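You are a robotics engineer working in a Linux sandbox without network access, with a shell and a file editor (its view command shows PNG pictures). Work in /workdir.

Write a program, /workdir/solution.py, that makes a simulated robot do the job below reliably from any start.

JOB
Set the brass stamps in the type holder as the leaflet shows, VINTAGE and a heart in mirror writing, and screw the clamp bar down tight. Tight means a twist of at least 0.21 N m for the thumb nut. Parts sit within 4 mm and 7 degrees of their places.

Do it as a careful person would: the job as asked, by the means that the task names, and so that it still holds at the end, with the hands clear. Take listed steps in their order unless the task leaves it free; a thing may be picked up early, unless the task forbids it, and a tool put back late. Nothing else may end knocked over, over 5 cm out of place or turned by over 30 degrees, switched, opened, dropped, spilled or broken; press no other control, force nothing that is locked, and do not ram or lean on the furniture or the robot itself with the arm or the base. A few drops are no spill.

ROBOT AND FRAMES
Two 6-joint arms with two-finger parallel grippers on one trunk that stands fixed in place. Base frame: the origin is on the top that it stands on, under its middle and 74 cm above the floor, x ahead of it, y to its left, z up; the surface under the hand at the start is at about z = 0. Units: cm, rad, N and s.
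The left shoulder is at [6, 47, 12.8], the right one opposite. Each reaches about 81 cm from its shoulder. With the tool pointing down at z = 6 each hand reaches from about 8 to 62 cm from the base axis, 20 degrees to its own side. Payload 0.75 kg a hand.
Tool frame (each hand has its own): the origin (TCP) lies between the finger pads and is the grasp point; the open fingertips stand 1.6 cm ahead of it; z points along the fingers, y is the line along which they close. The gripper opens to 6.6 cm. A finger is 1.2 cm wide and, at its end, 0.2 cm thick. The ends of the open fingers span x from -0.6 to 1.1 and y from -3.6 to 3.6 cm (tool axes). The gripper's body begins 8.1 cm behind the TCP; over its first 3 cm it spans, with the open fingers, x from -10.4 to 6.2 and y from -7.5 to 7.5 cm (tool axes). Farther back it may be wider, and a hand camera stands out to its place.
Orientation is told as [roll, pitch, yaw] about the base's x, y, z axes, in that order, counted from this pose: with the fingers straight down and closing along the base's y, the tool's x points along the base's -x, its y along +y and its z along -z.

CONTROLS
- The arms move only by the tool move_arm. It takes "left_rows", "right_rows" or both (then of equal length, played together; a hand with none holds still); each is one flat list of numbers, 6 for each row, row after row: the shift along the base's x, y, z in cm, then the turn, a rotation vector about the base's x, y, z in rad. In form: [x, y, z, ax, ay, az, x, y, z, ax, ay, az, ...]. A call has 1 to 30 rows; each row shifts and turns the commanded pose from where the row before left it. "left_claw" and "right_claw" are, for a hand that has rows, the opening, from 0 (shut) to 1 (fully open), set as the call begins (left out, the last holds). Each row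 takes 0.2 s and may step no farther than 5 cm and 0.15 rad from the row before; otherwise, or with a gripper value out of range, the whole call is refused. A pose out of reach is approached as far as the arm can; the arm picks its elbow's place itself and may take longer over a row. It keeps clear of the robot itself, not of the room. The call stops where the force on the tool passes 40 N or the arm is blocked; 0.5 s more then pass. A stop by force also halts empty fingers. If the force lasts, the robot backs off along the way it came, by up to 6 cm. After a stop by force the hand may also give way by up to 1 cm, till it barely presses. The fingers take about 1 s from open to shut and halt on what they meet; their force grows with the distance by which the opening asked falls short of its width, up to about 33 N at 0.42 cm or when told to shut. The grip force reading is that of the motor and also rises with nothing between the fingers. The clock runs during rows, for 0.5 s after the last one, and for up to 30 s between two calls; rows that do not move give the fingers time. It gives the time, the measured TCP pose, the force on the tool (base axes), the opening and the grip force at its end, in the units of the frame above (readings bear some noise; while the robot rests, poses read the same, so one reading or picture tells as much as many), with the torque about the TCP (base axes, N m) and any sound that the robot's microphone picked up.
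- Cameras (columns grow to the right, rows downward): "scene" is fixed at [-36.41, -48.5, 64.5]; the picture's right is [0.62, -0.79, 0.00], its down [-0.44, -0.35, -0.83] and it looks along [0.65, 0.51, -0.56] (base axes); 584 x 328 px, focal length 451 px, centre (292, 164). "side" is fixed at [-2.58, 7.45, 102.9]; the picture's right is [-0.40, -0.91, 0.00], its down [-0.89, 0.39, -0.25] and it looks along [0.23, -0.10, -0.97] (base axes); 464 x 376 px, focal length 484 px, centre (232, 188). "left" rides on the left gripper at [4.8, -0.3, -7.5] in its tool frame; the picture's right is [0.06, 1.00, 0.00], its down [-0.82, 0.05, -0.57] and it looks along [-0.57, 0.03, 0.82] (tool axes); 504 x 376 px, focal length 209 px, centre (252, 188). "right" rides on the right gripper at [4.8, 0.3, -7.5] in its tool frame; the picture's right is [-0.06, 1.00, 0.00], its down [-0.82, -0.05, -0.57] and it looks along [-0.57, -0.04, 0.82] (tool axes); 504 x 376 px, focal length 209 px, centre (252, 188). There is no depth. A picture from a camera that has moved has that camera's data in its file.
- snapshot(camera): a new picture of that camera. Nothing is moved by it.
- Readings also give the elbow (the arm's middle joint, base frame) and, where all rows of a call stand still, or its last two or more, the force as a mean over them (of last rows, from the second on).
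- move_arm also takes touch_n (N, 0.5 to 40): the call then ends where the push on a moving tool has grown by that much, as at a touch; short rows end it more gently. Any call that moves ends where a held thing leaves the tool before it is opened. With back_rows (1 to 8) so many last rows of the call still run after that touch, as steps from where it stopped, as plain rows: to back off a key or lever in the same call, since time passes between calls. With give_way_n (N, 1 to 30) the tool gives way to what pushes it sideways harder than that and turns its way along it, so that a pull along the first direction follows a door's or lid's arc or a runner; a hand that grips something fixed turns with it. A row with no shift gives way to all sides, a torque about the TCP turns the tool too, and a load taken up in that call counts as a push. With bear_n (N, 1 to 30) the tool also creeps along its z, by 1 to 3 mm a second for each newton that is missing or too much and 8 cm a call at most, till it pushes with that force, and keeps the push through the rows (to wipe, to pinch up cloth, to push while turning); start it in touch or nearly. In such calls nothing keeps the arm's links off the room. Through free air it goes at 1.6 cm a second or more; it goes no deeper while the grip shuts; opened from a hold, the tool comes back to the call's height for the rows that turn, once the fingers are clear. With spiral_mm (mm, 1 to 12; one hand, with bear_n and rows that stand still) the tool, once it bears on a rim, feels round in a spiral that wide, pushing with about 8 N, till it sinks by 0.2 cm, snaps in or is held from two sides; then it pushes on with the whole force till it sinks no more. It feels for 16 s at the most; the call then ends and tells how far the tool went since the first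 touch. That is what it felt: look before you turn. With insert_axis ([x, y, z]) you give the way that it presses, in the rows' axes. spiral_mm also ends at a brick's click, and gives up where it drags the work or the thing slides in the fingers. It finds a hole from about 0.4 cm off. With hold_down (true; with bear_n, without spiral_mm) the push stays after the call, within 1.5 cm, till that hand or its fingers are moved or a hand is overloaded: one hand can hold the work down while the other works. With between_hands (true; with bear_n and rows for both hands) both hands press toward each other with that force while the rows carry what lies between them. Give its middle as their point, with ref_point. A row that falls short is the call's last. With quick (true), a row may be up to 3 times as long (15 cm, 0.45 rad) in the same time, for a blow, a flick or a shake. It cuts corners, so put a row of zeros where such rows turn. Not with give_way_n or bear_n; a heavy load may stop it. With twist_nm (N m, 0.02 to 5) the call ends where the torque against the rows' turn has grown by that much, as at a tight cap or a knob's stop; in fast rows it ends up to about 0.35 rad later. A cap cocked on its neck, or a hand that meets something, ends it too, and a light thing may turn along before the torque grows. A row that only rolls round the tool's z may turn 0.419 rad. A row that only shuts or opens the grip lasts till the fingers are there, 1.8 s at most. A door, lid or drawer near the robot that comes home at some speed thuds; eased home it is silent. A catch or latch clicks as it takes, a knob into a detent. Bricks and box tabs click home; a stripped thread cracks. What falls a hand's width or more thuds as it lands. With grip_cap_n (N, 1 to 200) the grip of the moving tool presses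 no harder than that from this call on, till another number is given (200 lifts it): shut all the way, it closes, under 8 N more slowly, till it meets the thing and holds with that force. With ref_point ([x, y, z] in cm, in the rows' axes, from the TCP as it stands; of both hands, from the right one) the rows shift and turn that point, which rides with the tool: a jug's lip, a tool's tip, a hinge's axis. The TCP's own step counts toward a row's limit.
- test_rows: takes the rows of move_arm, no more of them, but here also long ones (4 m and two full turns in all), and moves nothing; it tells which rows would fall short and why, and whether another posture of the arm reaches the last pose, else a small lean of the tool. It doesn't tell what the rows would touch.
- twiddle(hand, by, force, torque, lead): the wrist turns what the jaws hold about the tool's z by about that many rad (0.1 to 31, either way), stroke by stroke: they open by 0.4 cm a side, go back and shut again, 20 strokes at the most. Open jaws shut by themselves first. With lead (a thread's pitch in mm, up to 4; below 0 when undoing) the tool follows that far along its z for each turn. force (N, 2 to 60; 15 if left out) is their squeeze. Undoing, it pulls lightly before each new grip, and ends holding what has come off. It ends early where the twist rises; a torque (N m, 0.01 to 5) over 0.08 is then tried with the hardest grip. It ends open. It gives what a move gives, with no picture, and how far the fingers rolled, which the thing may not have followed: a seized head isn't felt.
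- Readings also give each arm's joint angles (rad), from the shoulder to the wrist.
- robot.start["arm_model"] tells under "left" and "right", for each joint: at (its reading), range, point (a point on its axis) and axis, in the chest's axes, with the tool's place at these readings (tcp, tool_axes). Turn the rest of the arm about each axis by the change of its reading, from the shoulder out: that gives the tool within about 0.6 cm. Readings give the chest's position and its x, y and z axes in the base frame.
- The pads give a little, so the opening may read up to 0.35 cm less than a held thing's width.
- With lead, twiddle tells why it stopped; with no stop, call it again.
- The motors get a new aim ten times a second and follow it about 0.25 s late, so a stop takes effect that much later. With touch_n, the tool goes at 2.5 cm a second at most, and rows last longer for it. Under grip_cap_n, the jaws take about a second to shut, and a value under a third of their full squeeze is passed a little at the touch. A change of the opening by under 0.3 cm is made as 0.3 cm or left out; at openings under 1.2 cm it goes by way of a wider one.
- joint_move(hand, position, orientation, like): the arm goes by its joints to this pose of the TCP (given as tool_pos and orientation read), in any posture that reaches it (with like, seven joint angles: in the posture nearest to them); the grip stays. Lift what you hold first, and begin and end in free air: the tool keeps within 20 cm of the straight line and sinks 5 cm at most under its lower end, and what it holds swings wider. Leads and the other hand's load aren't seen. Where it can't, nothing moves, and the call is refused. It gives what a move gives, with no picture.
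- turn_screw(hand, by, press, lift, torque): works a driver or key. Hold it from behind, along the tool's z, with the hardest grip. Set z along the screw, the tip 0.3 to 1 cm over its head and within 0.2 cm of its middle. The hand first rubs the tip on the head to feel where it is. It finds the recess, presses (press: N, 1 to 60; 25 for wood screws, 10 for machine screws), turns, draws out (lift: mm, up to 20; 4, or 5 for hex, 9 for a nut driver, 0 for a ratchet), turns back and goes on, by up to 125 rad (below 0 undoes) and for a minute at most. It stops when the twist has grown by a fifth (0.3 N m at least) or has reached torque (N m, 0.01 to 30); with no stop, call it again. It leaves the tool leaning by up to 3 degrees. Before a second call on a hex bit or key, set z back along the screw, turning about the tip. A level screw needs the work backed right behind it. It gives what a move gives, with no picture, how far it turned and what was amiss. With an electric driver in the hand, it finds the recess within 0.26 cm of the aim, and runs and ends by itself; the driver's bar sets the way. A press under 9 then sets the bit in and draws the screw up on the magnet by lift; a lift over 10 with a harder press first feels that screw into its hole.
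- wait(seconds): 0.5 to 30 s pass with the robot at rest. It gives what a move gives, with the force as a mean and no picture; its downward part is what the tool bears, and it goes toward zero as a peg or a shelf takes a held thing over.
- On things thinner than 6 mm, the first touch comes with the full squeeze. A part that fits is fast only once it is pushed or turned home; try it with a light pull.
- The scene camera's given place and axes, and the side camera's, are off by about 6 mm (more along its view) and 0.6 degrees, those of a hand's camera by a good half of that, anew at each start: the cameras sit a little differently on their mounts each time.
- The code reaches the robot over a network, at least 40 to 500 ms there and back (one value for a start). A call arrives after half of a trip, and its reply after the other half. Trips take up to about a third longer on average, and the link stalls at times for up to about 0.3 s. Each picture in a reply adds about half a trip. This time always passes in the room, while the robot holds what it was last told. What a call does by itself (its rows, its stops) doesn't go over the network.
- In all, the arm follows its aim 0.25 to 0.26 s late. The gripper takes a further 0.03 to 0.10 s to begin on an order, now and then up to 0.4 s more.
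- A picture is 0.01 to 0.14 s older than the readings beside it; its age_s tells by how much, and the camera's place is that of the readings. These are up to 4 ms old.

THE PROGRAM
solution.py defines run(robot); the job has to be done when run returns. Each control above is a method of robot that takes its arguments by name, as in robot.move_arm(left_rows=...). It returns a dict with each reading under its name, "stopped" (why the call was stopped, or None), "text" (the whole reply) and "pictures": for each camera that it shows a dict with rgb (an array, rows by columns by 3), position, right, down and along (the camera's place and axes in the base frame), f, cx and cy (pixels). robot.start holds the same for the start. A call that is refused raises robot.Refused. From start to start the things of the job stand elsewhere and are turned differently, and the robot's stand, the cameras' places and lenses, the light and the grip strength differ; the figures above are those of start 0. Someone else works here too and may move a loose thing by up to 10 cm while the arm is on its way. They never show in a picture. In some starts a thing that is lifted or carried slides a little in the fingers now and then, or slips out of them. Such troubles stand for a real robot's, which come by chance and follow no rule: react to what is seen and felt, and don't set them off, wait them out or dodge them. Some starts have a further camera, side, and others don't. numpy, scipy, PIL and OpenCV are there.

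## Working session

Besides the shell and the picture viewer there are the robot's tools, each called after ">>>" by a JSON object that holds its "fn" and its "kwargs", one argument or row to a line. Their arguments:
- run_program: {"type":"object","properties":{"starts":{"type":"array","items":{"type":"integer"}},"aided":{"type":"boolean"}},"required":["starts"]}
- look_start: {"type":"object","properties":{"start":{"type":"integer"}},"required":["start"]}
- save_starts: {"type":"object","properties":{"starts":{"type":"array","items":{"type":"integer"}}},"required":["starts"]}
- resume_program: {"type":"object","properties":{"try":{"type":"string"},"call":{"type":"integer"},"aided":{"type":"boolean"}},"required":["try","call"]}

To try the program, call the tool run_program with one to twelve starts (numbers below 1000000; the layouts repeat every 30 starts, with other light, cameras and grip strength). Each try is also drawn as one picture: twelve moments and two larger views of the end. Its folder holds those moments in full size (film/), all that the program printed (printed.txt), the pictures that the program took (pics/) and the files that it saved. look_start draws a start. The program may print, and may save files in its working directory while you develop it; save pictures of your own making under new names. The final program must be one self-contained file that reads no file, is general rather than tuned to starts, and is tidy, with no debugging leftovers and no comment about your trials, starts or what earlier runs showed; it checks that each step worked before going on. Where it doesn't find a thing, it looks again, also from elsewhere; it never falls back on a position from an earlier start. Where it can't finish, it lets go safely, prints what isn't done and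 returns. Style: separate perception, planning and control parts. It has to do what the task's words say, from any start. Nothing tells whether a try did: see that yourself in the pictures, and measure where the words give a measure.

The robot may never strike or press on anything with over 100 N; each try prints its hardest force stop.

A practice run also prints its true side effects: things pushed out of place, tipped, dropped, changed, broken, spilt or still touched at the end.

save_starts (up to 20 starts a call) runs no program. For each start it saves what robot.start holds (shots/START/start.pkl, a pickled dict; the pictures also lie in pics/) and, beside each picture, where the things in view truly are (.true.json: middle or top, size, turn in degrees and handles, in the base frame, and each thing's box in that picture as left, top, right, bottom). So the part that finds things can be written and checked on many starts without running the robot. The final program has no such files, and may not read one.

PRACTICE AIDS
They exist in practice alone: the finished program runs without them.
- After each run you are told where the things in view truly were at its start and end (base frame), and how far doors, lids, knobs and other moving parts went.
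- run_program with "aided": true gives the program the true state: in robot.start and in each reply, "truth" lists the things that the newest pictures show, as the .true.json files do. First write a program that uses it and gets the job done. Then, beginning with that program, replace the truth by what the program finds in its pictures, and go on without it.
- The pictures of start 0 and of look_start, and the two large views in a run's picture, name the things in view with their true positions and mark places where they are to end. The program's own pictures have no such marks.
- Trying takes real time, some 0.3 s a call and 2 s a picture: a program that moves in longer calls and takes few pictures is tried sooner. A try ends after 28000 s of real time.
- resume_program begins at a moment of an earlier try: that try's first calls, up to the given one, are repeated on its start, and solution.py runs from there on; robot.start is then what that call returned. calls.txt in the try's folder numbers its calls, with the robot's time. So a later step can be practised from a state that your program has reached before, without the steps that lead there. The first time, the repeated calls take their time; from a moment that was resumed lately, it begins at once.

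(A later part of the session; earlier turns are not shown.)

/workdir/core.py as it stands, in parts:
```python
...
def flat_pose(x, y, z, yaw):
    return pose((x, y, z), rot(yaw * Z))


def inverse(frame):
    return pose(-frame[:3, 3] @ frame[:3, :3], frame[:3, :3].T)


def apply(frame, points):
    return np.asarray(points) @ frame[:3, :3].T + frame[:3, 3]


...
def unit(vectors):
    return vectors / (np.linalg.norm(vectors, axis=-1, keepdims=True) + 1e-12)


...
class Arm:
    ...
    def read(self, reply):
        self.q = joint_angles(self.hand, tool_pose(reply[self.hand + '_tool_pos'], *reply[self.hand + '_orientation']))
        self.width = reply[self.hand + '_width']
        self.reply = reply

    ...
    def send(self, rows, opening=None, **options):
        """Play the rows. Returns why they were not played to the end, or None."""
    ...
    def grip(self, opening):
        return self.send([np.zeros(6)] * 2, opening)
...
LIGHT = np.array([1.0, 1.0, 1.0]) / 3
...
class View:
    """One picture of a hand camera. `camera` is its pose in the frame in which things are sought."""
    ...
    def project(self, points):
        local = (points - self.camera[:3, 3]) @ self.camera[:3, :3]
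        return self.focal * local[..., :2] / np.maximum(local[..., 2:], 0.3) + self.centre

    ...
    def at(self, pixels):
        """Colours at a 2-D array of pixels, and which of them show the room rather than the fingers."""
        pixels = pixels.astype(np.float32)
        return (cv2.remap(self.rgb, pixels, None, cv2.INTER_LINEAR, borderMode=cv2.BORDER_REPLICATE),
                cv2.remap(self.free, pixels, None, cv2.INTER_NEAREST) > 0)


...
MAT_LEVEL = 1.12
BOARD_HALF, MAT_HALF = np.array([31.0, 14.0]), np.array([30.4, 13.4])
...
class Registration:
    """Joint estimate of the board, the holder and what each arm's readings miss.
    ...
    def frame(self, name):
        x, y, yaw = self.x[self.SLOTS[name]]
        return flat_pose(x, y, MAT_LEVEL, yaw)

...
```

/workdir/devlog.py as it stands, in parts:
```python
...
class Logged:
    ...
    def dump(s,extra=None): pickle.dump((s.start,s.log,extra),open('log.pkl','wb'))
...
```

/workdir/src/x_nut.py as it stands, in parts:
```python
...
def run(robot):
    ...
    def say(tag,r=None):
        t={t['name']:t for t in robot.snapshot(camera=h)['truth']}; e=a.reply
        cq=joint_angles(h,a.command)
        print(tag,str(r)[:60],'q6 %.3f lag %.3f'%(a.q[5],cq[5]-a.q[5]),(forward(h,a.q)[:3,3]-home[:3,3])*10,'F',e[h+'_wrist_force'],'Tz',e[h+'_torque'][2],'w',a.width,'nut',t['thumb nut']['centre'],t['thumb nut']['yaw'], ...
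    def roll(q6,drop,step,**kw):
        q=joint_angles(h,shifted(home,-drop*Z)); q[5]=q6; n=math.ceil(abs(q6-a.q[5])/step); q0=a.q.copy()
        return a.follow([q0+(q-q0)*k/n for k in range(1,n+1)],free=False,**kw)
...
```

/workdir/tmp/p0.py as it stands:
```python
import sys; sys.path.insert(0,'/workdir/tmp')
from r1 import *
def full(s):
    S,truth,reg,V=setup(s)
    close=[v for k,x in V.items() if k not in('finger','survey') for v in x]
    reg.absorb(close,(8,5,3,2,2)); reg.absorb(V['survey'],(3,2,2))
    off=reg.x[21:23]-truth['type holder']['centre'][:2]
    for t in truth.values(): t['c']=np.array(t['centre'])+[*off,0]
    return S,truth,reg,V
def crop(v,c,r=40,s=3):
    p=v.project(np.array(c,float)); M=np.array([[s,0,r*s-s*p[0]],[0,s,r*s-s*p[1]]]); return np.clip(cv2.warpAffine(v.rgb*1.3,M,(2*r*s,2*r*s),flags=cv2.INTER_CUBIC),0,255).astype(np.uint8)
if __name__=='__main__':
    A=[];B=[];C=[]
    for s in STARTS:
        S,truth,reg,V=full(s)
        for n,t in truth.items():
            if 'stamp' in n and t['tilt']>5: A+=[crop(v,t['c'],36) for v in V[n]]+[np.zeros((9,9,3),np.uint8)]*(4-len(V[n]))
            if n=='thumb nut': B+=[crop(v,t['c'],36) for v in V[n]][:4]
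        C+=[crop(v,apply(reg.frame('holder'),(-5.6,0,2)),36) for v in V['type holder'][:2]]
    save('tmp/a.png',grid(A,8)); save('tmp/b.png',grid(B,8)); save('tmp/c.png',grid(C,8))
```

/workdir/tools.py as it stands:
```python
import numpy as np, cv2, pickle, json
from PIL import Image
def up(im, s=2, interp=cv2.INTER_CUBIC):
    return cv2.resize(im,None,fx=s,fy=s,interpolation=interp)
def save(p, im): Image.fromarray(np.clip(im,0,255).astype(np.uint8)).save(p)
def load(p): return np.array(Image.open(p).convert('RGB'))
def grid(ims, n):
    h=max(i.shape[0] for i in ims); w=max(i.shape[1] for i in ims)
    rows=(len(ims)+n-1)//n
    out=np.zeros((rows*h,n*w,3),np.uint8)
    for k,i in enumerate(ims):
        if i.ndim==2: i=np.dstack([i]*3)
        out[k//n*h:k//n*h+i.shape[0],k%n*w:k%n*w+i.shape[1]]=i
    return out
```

```bash
cd /workdir && grep -E '^(step|regrip|stroke|open)' runs/011_start19/printed.txt | cut -c1-200 | head -28
```

```text
stroke None q6 2.596 lag 0.010 [-0.6  0.7 -0.5] F [-1.4, 2.5, -2.4] Tz 0.08 w 2.83 nut [26.0, 6.0, 4.6] 101.0 holder [26.0, 0.5] -90.0 
stroke None q6 2.597 lag 0.009 [-2.   1.6 -2.1] F [-1.5, 2.6, 0.7] Tz 0.1 w 2.88 nut [26.0, 6.0, 4.5] 154.0 holder [26.0, 0.5] -90.0 
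stroke stopped in row 23 (left hand): the torque grew by the amount q6 0.047 lag 0.006 [-0.3 -0.6 -2.8] F [0.9, -1.1, -0.4] Tz -0.07 w 2.9 nut [26.0, 6.0, 4.5] -10.0 holder [26.0, 0.5] -90.0 
step None q6 0.068 lag 0.016 [-0.3 -0.6 -2.8] F [1.2, -0.8, -0.7] Tz 0.02 w 2.9 nut [26.0, 6.0, 4.5] -11.0 holder [26.0, 0.5] -90.0 
step None q6 0.093 lag 0.020 [-0.3 -0.6 -2.8] F [0.5, -1.1, 0.4] Tz 0.02 w 2.9 nut [26.0, 6.0, 4.5] -12.0 holder [26.0, 0.5] -90.0 
step None q6 0.120 lag 0.023 [-0.3 -0.6 -2.8] F [-0.7, -0.3, 1.0] Tz 0.11 w 2.9 nut [26.0, 6.0, 4.5] -14.0 holder [26.0, 0.5] -90.0 
step None q6 0.147 lag 0.027 [-0.4 -0.6 -2.8] F [0.5, -1.2, 0.5] Tz 0.08 w 2.9 nut [26.0, 6.0, 4.5] -15.0 holder [26.0, 0.5] -90.0 
step None q6 0.180 lag 0.024 [-0.4 -0.7 -2.8] F [-0.3, -1.1, 0.0] Tz 0.1 w 2.9 nut [26.0, 6.0, 4.5] -17.0 holder [26.0, 0.5] -90.0 
step None q6 0.207 lag 0.026 [-0.4 -0.7 -2.8] F [0.2, -0.5, 0.8] Tz 0.1 w 2.9 nut [26.0, 6.0, 4.5] -18.0 holder [26.0, 0.5] -90.0 
step None q6 0.244 lag 0.020 [-0.5 -0.7 -2.8] F [0.8, -0.9, 2.1] Tz 0.09 w 2.9 nut [26.0, 6.0, 4.5] -21.0 holder [26.0, 0.5] -90.0 
step None q6 0.269 lag 0.025 [-0.5 -0.7 -2.8] F [-1.4, 0.6, 1.7] Tz 0.1 w 2.9 nut [26.0, 6.0, 4.5] -22.0 holder [26.0, 0.5] -90.0 
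step None q6 0.299 lag 0.024 [-0.5 -0.8 -2.8] F [-0.7, 1.3, 0.7] Tz 0.1 w 2.9 nut [26.0, 6.0, 4.5] -24.0 holder [26.0, 0.5] -90.0 
step None q6 0.326 lag 0.028 [-0.5 -0.8 -2.8] F [-1.3, 1.7, -0.8] Tz 0.11 w 2.9 nut [26.0, 6.0, 4.5] -25.0 holder [26.0, 0.5] -90.0 
step None q6 0.361 lag 0.022 [-0.6 -0.8 -2.9] F [0.3, -1.4, 0.6] Tz 0.11 w 2.9 nut [26.0, 6.0, 4.5] -27.0 holder [26.0, 0.5] -90.0 
step None q6 0.387 lag 0.026 [-0.6 -0.8 -2.9] F [-0.3, -0.2, -0.8] Tz 0.09 w 2.9 nut [26.0, 6.0, 4.5] -29.0 holder [26.0, 0.5] -90.0 
step None q6 0.418 lag 0.026 [-0.6 -0.8 -2.9] F [0.0, 0.5, 0.1] Tz 0.08 w 2.9 nut [26.0, 6.0, 4.5] -31.0 holder [26.0, 0.5] -90.0 
step None q6 0.448 lag 0.025 [-0.6 -0.8 -2.9] F [-0.2, -1.2, 0.5] Tz 0.07 w 2.9 nut [26.0, 6.0, 4.5] -32.0 holder [26.0, 0.5] -90.0 
step None q6 0.480 lag 0.024 [-0.7 -0.8 -2.9] F [0.3, -0.7, -0.1] Tz 0.07 w 2.9 nut [26.0, 6.0, 4.5] -34.0 holder [26.0, 0.5] -90.0 
step None q6 0.506 lag 0.028 [-0.7 -0.8 -2.9] F [0.7, -2.1, 0.2] Tz 0.1 w 2.9 nut [26.0, 6.0, 4.5] -36.0 holder [26.0, 0.5] -90.0 
step None q6 0.542 lag 0.021 [-0.7 -0.8 -2.9] F [0.0, -0.5, 0.6] Tz 0.1 w 2.9 nut [26.0, 6.0, 4.5] -38.0 holder [26.0, 0.5] -90.0 
step None q6 0.568 lag 0.026 [-0.7 -0.8 -2.9] F [-0.6, -0.9, 0.5] Tz 0.07 w 2.9 nut [26.0, 6.0, 4.5] -39.0 holder [26.0, 0.5] -90.0 
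step None q6 0.602 lag 0.021 [-0.8 -0.8 -2.9] F [-0.9, -1.0, 0.7] Tz 0.07 w 2.9 nut [26.0, 6.0, 4.5] -41.0 holder [26.0, 0.5] -90.0 
step None q6 0.629 lag 0.025 [-0.8 -0.8 -2.9] F [-0.1, -0.8, 0.6] Tz 0.11 w 2.9 nut [26.0, 6.0, 4.5] -43.0 holder [26.0, 0.5] -90.0 
step None q6 0.658 lag 0.026 [-0.8 -0.8 -2.9] F [-1.3, 0.8, 0.2] Tz 0.13 w 2.9 nut [26.0, 6.0, 4.5] -45.0 holder [26.0, 0.5] -90.0 
step None q6 0.685 lag 0.028 [-0.6 -0.8 -3. ] F [-1.2, 1.0, -0.7] Tz 0.12 w 2.9 nut [26.0, 6.0, 4.5] -46.0 holder [26.0, 0.5] -90.0 
step None q6 0.722 lag 0.021 [-0.6 -0.8 -3. ] F [0.8, -0.9, 1.0] Tz 0.07 w 2.9 nut [26.0, 6.0, 4.5] -48.0 holder [26.0, 0.5] -90.0 
step None q6 0.745 lag 0.028 [-0.6 -0.7 -3. ] F [0.3, -0.7, -0.3] Tz 0.12 w 2.9 nut [26.0, 6.0, 4.5] -50.0 holder [26.0, 0.5] -90.0 
step None q6 0.778 lag 0.025 [-0.6 -0.7 -3. ] F [0.2, -1.2, -0.3] Tz 0.12 w 2.9 nut [26.0, 6.0, 4.5] -51.0 holder [26.0, 0.5] -90.0 
```

```bash
cd /workdir && python - <<'E'
s=open('src/x_nut.py').read()
s=s[:s.index("    drop=0")]+'''    drop=0; tight=False
    for k in range(9):
        d=(2.6-a.q[5])/6.28*.125; drop=min(drop+d,.55)
        if k<4: roll(2.6,drop+.05,.13)
        else:
            while a.q[5]<2.6 and not tight:
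                a.send([np.r_[0,0,-.003,a.command[:3,2]*.14]]+[np.zeros(6)]); tight=a.reply[h+'_torque'][2]>.18
        say('stroke')
        if tight: break
        a.grip(3.9); roll(-2.8,drop,.13); a.grip(0)
    if a.q[5]>2: a.grip(3.9); roll(-1,drop,.13); a.grip(0); say('regrip')
    for k in range(12):
        r=a.send([np.r_[0,0,0,a.command[:3,2]*.05]]+[np.zeros(6)]*3); say('step',r)
'''
s=s.replace("print(tag,str(r)[:60],","print(tag,r or '',").replace(",e.get('sound',''))",",[l for l in e['text'].split(chr(10)) if 'sound' in l or 'hear' in l])")
open('src/x_nut.py','w').write(s)
E
cat core.py tmp/cmd.txt src/x_nut.py > solution.py
```

```text
(no output)
```

>>> {"fn": "resume_program", "kwargs": {
  "try": "008_start19",
  "call": 331,
  "aided": true
}}

```text
start 19: the program ran to its end; ended at 713 s after 137 calls; force stops 0; side effects: type nut is still touched; picture: runs/012_start19/film.png
truly, at the start (base frame, cm): type holder middle [26.0, 0.5, 2.6], turned -90.0 degrees; letter v stamp middle [37.3, 18.4, 2.3], turned -177.0 degrees; letter i stamp middle [25.0, -22.9, 2.3], turned -54.0 degrees; letter n stamp middle [17.3, 2.9, 2.3], turned -94.0 degrees; letter t stamp middle [38.8, -24.4, 2.3], turned -131.0 degrees; letter a stamp middle [23.2, -30.9, 2.3], turned 13.0 degrees; letter g stamp middle [33.4, -3.8, 2.3], turned 88.0 degrees; letter e stamp middle [32.0, -8.5, 2.3], turned 54.0 degrees; heart stamp middle [37.5, -3.0, 2.3], turned -86.0 degrees; blue clamp bar middle [37.7, 26.6, 1.6], turned 101.0 degrees; thumb nut middle [24.3, 20.8, 1.7], turned 124.0 degrees; letter h stamp middle [37.5, 9.0, 2.3], turned -90.0 degrees; type board middle [29.0, -3.0, 0.6], turned -90.0 degrees; leaflet middle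 [53.5, -3.0, 13.3], turned -90.0 degrees; letter l stamp middle [37.5, -14.5, 2.3], turned -94.0 degrees
truly, at the end (base frame, cm): type holder middle [26.1, 0.5, 2.6], turned -90.0 degrees; letter v stamp middle [26.0, -13.5, 3.7], turned -90.0 degrees; letter i stamp middle [26.0, -11.9, 3.7], turned -90.0 degrees; letter n stamp middle [26.0, -10.3, 3.7], turned -90.0 degrees; letter t stamp middle [26.0, -8.6, 3.7], turned -90.0 degrees; letter a stamp middle [26.0, -6.6, 3.7], turned -90.0 degrees; letter g stamp middle [26.0, -4.4, 3.7], turned -90.0 degrees; letter e stamp middle [26.1, -2.5, 3.7], turned -90.0 degrees; heart stamp middle [26.1, -0.4, 3.7], turned -90.0 degrees; blue clamp bar middle [26.1, 4.5, 3.0], turned -90.0 degrees; thumb nut middle [26.1, 6.0, 4.1], turned 2.0 degrees; type board middle [29.0, -3.0, 0.6], turned -90.0 degrees; letter h stamp middle [37.5, 9.0, 2.3], turned -90.0 degrees; letter l stamp middle [37.5, -14.5, 2.3], turned -94.0 degrees; leaflet middle [53.5, -3.0, 13.3], turned -90.0 degrees
stroke  q6 2.606 lag 0.000 [-0.4  0.8 -0.5] F [1.5, -2.4, 3.9] Tz 0.14 w 2.83 nut [26.0, 6.0, 4.6] 101.0 holder [26.0, 0.5] -90.0 []
stroke  q6 2.600 lag 0.006 [-1.   0.9  0. ] F [1.2, -0.9, 1.4] Tz 0.11 w 2.86 nut [26.0, 6.0, 4.5] 154.0 holder [26.0, 0.5] -90.0 []
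stroke  q6 2.600 lag 0.006 [-1.4  1.2 -2.7] F [-1.6, 1.2, -0.8] Tz 0.08 w 2.9 nut [26.0, 6.0, 4.4] -156.0 holder [26.0, 0.5] -90.0 []
stroke  q6 2.596 lag 0.010 [-1.8  1.7 -3.7] F [-1.1, 3.3, 0.5] Tz 0.04 w 2.83 nut [26.0, 6.0, 4.3] -107.0 holder [26.0, 0.6] -90.0 []
stroke  q6 2.649 lag 0.005 [-1.6  1.8 -4.1] F [-0.9, 2.3, -0.2] Tz 0.1 w 2.84 nut [26.0, 6.0, 4.2] -57.0 holder [26.0, 0.6] -90.0 []
stroke  q6 2.360 lag 0.014 [-1.   0.6 -3.2] F [-0.2, 0.6, 1.1] Tz 0.32 w 2.9 nut [26.0, 6.0, 4.1] 8.0 holder [26.0, 0.5] -90.0 []
regrip  q6 -1.008 lag 0.002 [-0.5  0.6 -2.7] F [-0.1, 0.4, 0.8] Tz -0.04 w 2.83 nut [26.0, 6.0, 4.1] 8.0 holder [26.0, 0.5] -90.0 []
step  q6 -0.977 lag 0.021 [-0.6  0.6 -2.6] F [-0.6, 1.2, -0.2] Tz 0.34 w 2.83 nut [26.0, 6.0, 4.1] 6.0 holder [26.0, 0.5] -90.0 []
step  q6 -0.929 lag 0.023 [-0.6  0.6 -2.6] F [-1.1, 0.7, -0.8] Tz 0.39 w 2.83 nut [26.0, 6.0, 4.1] 5.0 holder [26.0, 0.5] -90.0 []
step  q6 -0.878 lag 0.022 [-0.9  0.7 -2.6] F [-0.8, 2.0, -0.5] Tz 0.48 w 2.83 nut [26.0, 6.0, 4.1] 4.0 holder [26.0, 0.5] -90.0 []
step  q6 -0.829 lag 0.023 [-1.   0.7 -2.6] F [-1.4, -0.8, 2.3] Tz 0.49 w 2.84 nut [26.0, 6.0, 4.1] 3.0 holder [26.0, 0.5] -90.0 []
step  q6 -0.776 lag 0.020 [-1.3  1.  -2.5] F [-2.0, 1.3, 0.3] Tz 0.48 w 2.86 nut [26.0, 6.0, 4.1] 2.0 holder [26.0, 0.5] -90.0 []
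step  q6 -0.727 lag 0.021 [-2.1  1.5 -2.6] F [-1.3, 1.2, 0.2] Tz 0.43 w 2.86 nut [26.1, 6.0, 4.1] 2.0 holder [26.0, 0.5] -90.0 []
step  q6 -0.683 lag 0.027 [-2.5  1.8 -2.6] F [-2.2, 3.9, -1.0] Tz 0.38 w 2.86 nut [26.1, 6.0, 4.1] 2.0 holder [26.0, 0.5] -90.0 []
step  q6 -0.626 lag 0.020 [-3.2  2.4 -2.7] F [-3.3, 0.8, 6.0] Tz 0.25 w 2.83 nut [26.1, 6.0, 4.1] 2.0 holder [26.0, 0.5] -90.0 []
step  q6 -0.574 lag 0.018 [-3.6  2.9 -2.7] F [-2.7, 2.4, 2.8] Tz 0.19 w 2.81 nut [26.1, 6.0, 4.1] 2.0 holder [26.1, 0.5] -90.0 []
step  q6 -0.528 lag 0.022 [-3.8  3.2 -2.7] F [-3.3, 2.5, 2.8] Tz 0.31 w 2.77 nut [26.1, 6.0, 4.1] 2.0 holder [26.1, 0.5] -90.0 []
step  q6 -0.483 lag 0.027 [-4.1  3.7 -2.7] F [-2.9, 3.5, 7.6] Tz 0.41 w 2.77 nut [26.1, 6.0, 4.1] 2.0 holder [26.1, 0.5] -90.0 []
step  q6 -0.426 lag 0.019 [-4.5  4.2 -2.4] F [-3.1, 4.7, 7.4] Tz 0.36 w 2.77 nut [26.1, 6.0, 4.1] 2.0 holder [26.1, 0.5] -90.0 []
```

```bash
cd /workdir
cat > tmp/cache.py <<'E'
import sys; sys.path.insert(0,'/workdir/tmp')
from p0 import *
for s in STARTS:
    S,truth,reg,V=full(s)
    for vs in V.values():
        for v in vs: v.rgb=v.rgb.astype(np.float16)
    pickle.dump((truth,reg.x,reg.covariance,reg.mounts,{k:[v.__dict__ for v in vs] for k,vs in V.items()}),open(f'tmp/cache{s}.pkl','wb'))
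E
python tmp/cache.py; cat > tmp/q0.py <<'E'
import sys; sys.path.insert(0,'/workdir')
from core import *; import pickle,time
from tools import *
np.set_printoptions(precision=2,suppress=True,linewidth=220)
STARTS=(0,1,2,4,5,8,9,11,12,15,20,23)
WID={'V':2.0,'I':1.2,'N':1.8,'T':1.7,'A':2.2,'G':2.3,'E':1.6,'heart':2.5,'L':1.4,'H':2.6}
TN={**{k:f'letter {k.lower()} stamp' for k in WID},'heart':'heart stamp','bar':'blue clamp bar','nut':'thumb nut'}
def get(s):
    truth,x,cov,mounts,D=pickle.load(open(f'/workdir/tmp/cache{s}.pkl','rb')); reg=Registration(); reg.x,reg.covariance,reg.mounts=x,cov,mounts; V={}
    for k,ds in D.items():
        V[k]=[]
        for d in ds: v=View.__new__(View); v.__dict__.update(d); v.rgb=v.rgb.astype(np.float32); V[k].append(v)
    return truth,reg,V
def crop(v,c,r=40,s=3):
    p=v.project(np.array(c,float)); M=np.array([[s,0,r*s-s*p[0]],[0,s,r*s-s*p[1]]]); return np.clip(cv2.warpAffine(v.rgb*1.3,M,(2*r*s,2*r*s),flags=cv2.INTER_CUBIC),0,255).astype(np.uint8)
E
cat > tmp/g2.py <<'E'
import sys; sys.path.insert(0,'/workdir/tmp')
from q0 import *
g=np.arange(-1.6,1.601,.02); xs,ys=np.meshgrid(g,-g); P=np.dstack([xs,ys,0*xs]); R={k:[] for k in WID}
for s in STARTS:
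    truth,reg,V=get(s)
    for k in WID:
        t=truth[TN[k]]
        if t['tilt']>2 or (s,k) in ((2,'G'),(4,'V'),(12,'G')) or TN[k] not in V: continue
        v=V[TN[k]][0]; z=(MAT_LEVEL if t['c'][2]>2 else 0)+2.2
        F=flat_pose(*t['c'][:2],z,np.radians(t['yaw'])); d=unit(v.camera[:3,3]-F[:3,3])
        if d[2]<.9: continue
        c,f=v.at(v.project(apply(F,P)))
        if f.mean()>.97: R[k].append(c@LIGHT)
out={}; ims=[]
for k,L in R.items():
    L=[(a/np.percentile(a[40:120,40:120],95)).astype(np.float32) for a in L]; ref=np.mean(L,0); m=((np.abs(xs)<WID[k]/2)&(np.abs(ys)<1.1)).astype(np.uint8)
    for it in range(3):
        A=[];Ws=[]
        for a in L:
            try: cc,W=cv2.findTransformECC(ref,a,np.eye(2,3,dtype=np.float32),cv2.MOTION_EUCLIDEAN,(3,60,1e-5),m,5)
            except cv2.error: continue
            A.append(cv2.warpAffine(a,W,a.shape,flags=cv2.INTER_LINEAR|cv2.WARP_INVERSE_MAP,borderMode=cv2.BORDER_REPLICATE))
        ref=np.mean(A,0)
    out[k]=ref; im=np.dstack([up(np.clip(ref*230,0,255),2)]*3).astype(np.uint8); 
    for u in np.arange(-1.5,1.6,.5):
        p=int(round((u+1.6)*100+.5)); im[p,::4]=(255,0,0); im[::4,p]=(255,0,0)
    ims.append(im); print(k,len(A))
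pickle.dump(out,open('tmp/glyph_avg.pkl','wb')); save('tmp/a.png',grid(ims,5))
E
python tmp/g2.py | tr '\n' ' '
```

```text
V 10 I 7 N 9 T 10 A 7 G 7 E 11 heart 9 L 11 H 11 
```

View /workdir/tmp/a.png

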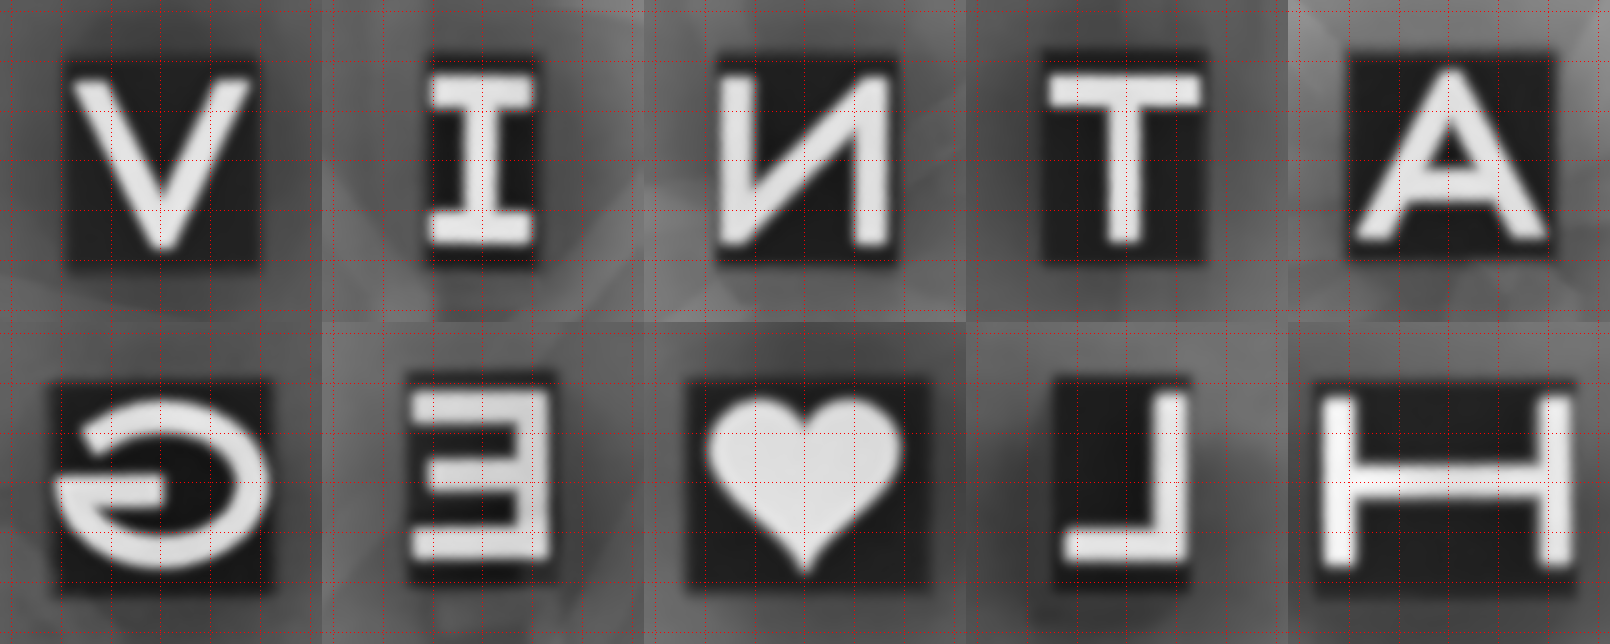

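```bash
cd /workdir && cat > tmp/g3.py <<'E'
import sys; sys.path.insert(0,'/workdir/tmp')
from q0 import *
from scipy.optimize import least_squares
A=pickle.load(open('tmp/glyph_avg.pkl','rb')); g=np.arange(-1.6,1.601,.02); xs,ys=np.meshgrid(g,-g)
def arc(a,b,t0,t1): t=np.linspace(t0,t1,16); return list(zip(a*np.cos(t),b*np.sin(t)))
F={'V':([.72,.83,.83,.9],lambda p:[[(-p[0]*1.1,p[1]*1.2),(0,-p[2]),(p[0]*1.1,p[1]*1.2)]]),
'I':([.69,.52],lambda p:[[(-1,p[0]),(1,p[0])],[(-1,-p[0]),(1,-p[0])],[(0,-1),(0,1)]]),
'N':([.67,.7,.8,.85],lambda p:[[(-p[0],1),(-p[0],-1)],[(p[0],1),(p[0],-1)],[(-p[1],-p[2]),(p[1],p[2])]]),
'T':([.69,.76],lambda p:[[(-1,p[0]),(1,p[0])],[(0,-1),(0,.7)]]),
'A':([.9,.8,.33,1.0],lambda p:[[(-p[0],-1),(0,p[1]),(p[0],-1)],[(-.5,-p[2]),(.5,-p[2])]]),
'G':([.92,.69,2.45,-3.1,.06,-.1,1.1],lambda p:[arc(*p[:4]),[(-1.,-p[4]),(p[5],-p[4])]]),
'E':([.69,.52,.4,.69],lambda p:[[(-1,p[0]),(1,p[0])],[(-1,-p[0]),(1,-p[0])],[(p[1],-1),(p[1],1)],[(-p[2],0),(.5,0)]]),
'L':([.69,.45,.61],lambda p:[[(-1,-p[0]),(1,-p[0])],[(p[1],-1),(p[1],1)]]),
'H':([1.08,1.25],lambda p:[[(-p[0],1),(-p[0],-1)],[(p[0],1),(p[0],-1)],[(-1,0),(1,0)]]),
'heart':([.0606,.0606,.15,1.],None)}
def dist(lines,x,y):
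    d=np.full(x.shape,9.)
    for l in lines:
        for (a,b),(c,e) in zip(l,l[1:]):
            t=np.clip(((x-a)*(c-a)+(y-b)*(e-b))/((c-a)**2+(e-b)**2),0,1); d=np.minimum(d,np.hypot(x-a-t*(c-a),y-b-t*(e-b)))
    return d
ims=[]
for k,(p0,f) in F.items():
    a=A[k]; w=WID[k]/2
    gy=np.abs(np.gradient(a[:,80-int(w*30):81+int(w*30)].mean(1))); top=np.argmax(gy[18:31])+18; bot=np.argmax(gy[130:143])+130
    def model(p):
        dx,dy,th,H,lo,hi,bl,dw=p[:8]; q=p[8:]; x,y=xs-dx,ys-dy
        if f is None:
            t=np.linspace(0,2*np.pi,60); P=np.c_[16*np.sin(t)**3*q[0],(13*np.cos(t)-5*np.cos(2*t)-2*np.cos(3*t)-np.cos(4*t))*q[1]+q[2]]
            from matplotlib.path import Path
            d=dist([[tuple(r) for r in P]],x,y)*np.where(Path(P).contains_points(np.c_[x.ravel(),y.ravel()]).reshape(x.shape),-1,1)
        else: d=np.maximum(dist(f(q),x,y)-th,np.maximum(np.abs(x)-q[-1],np.abs(y)-H))
        return lo+(hi-lo)*cv2.GaussianBlur(np.clip(.5-d/.02,0,1),(0,0),bl)
    m=(np.abs(xs)<w-.05)&(np.abs(ys)<1.0); x0=np.r_[0,0,.165,.85,.12,1,2.5,0,p0]
    try: r=least_squares(lambda p:np.r_[(model(p)-a)[m],(p-x0)*.5],x0,diff_step=None,x_scale=1,max_nfev=30)
    except ImportError: print('no mpl'); continue
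    print(k,'block dy %.2f'%((80-(top+bot)/2)*.02),r.x[:7],r.x[8:].round(3),'rms %.3f'%np.sqrt((r.fun**2).mean())); ims.append(np.clip(128+(model(r.x)-a)*m*300,0,255).astype(np.uint8))
save('tmp/a.png',grid(ims,5))
E
python tmp/g3.py
```

```text
V block dy -0.03 [ 0.01 -0.04  0.16  0.84  0.15  0.99  2.47] [0.73 0.83 0.68 0.88] rms 0.018
I block dy -0.02 [-0.02  0.01  0.16  0.84  0.13  1.    2.6 ] [0.68 0.51] rms 0.022
N block dy 0.00 [-0.01  0.    0.16  0.84  0.13  0.98  2.57] [0.67 0.75 0.75 0.84] rms 0.021
T block dy 0.03 [-0.02  0.02  0.16  0.83  0.14  0.99  2.31] [0.68 0.76] rms 0.019
A block dy 0.05 [0.02 0.07 0.16 0.84 0.15 0.99 2.53] [0.88 0.68 0.31 1.  ] rms 0.029
G block dy -0.06 [ 0.01 -0.01  0.16  0.84  0.13  0.97  2.45] [ 0.91  0.68  2.35 -3.04  0.07 -0.12  1.07] rms 0.030
E block dy -0.03 [-0.03  0.08  0.16  0.84  0.14  0.93  2.53] [0.68 0.53 0.4  0.69] rms 0.031
L block dy -0.01 [-0.01  0.06  0.17  0.84  0.12  1.    2.9 ] [0.69 0.45 0.62] rms 0.018
H block dy -0.07 [-0.01  0.02  0.16  0.85  0.15  1.04  2.9 ] [1.08 1.25] rms 0.027
no mpl
```

```bash
cd /workdir && cat > tmp/q1.py <<'E'
import sys; sys.path.insert(0,'/workdir/tmp')
from q0 import *
ims=[]
for s in (0,1,5,12,20,23):
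    truth,reg,V=get(s); cell=.25
    xs,ys=np.meshgrid(np.arange(4,56,cell),np.arange(-48,48,cell),indexing='ij'); P=np.dstack([xs,ys,0*xs])
    onb=(np.abs(apply(inverse(reg.frame('board')),P)[...,:2])<BOARD_HALF).all(2); P[...,2]=onb*MAT_LEVEL+.7
    tot=np.zeros(xs.shape+(3,)); n=np.zeros(xs.shape)
    for v in V['survey']:
        c,f=v.at(v.project(P)); r=(c[...,2]+4)/(c[...,0]+4); w=f/np.sum((P-v.camera[:3,3])**2,2)
        tot+=np.dstack([np.clip((.8-r)/.15,0,1),np.clip((.62-r)/.15,0,1),np.clip((r-1.2)/.2,0,1)])*w[...,None]; n+=w
    im=(tot/(n[...,None]+1e-9))**3*255; ims.append(up(im[::-1,::-1].astype(np.uint8),2,cv2.INTER_NEAREST))
save('tmp/a.png',grid(ims,2))
E
python tmp/q1.py
```

```text
(no output)
```

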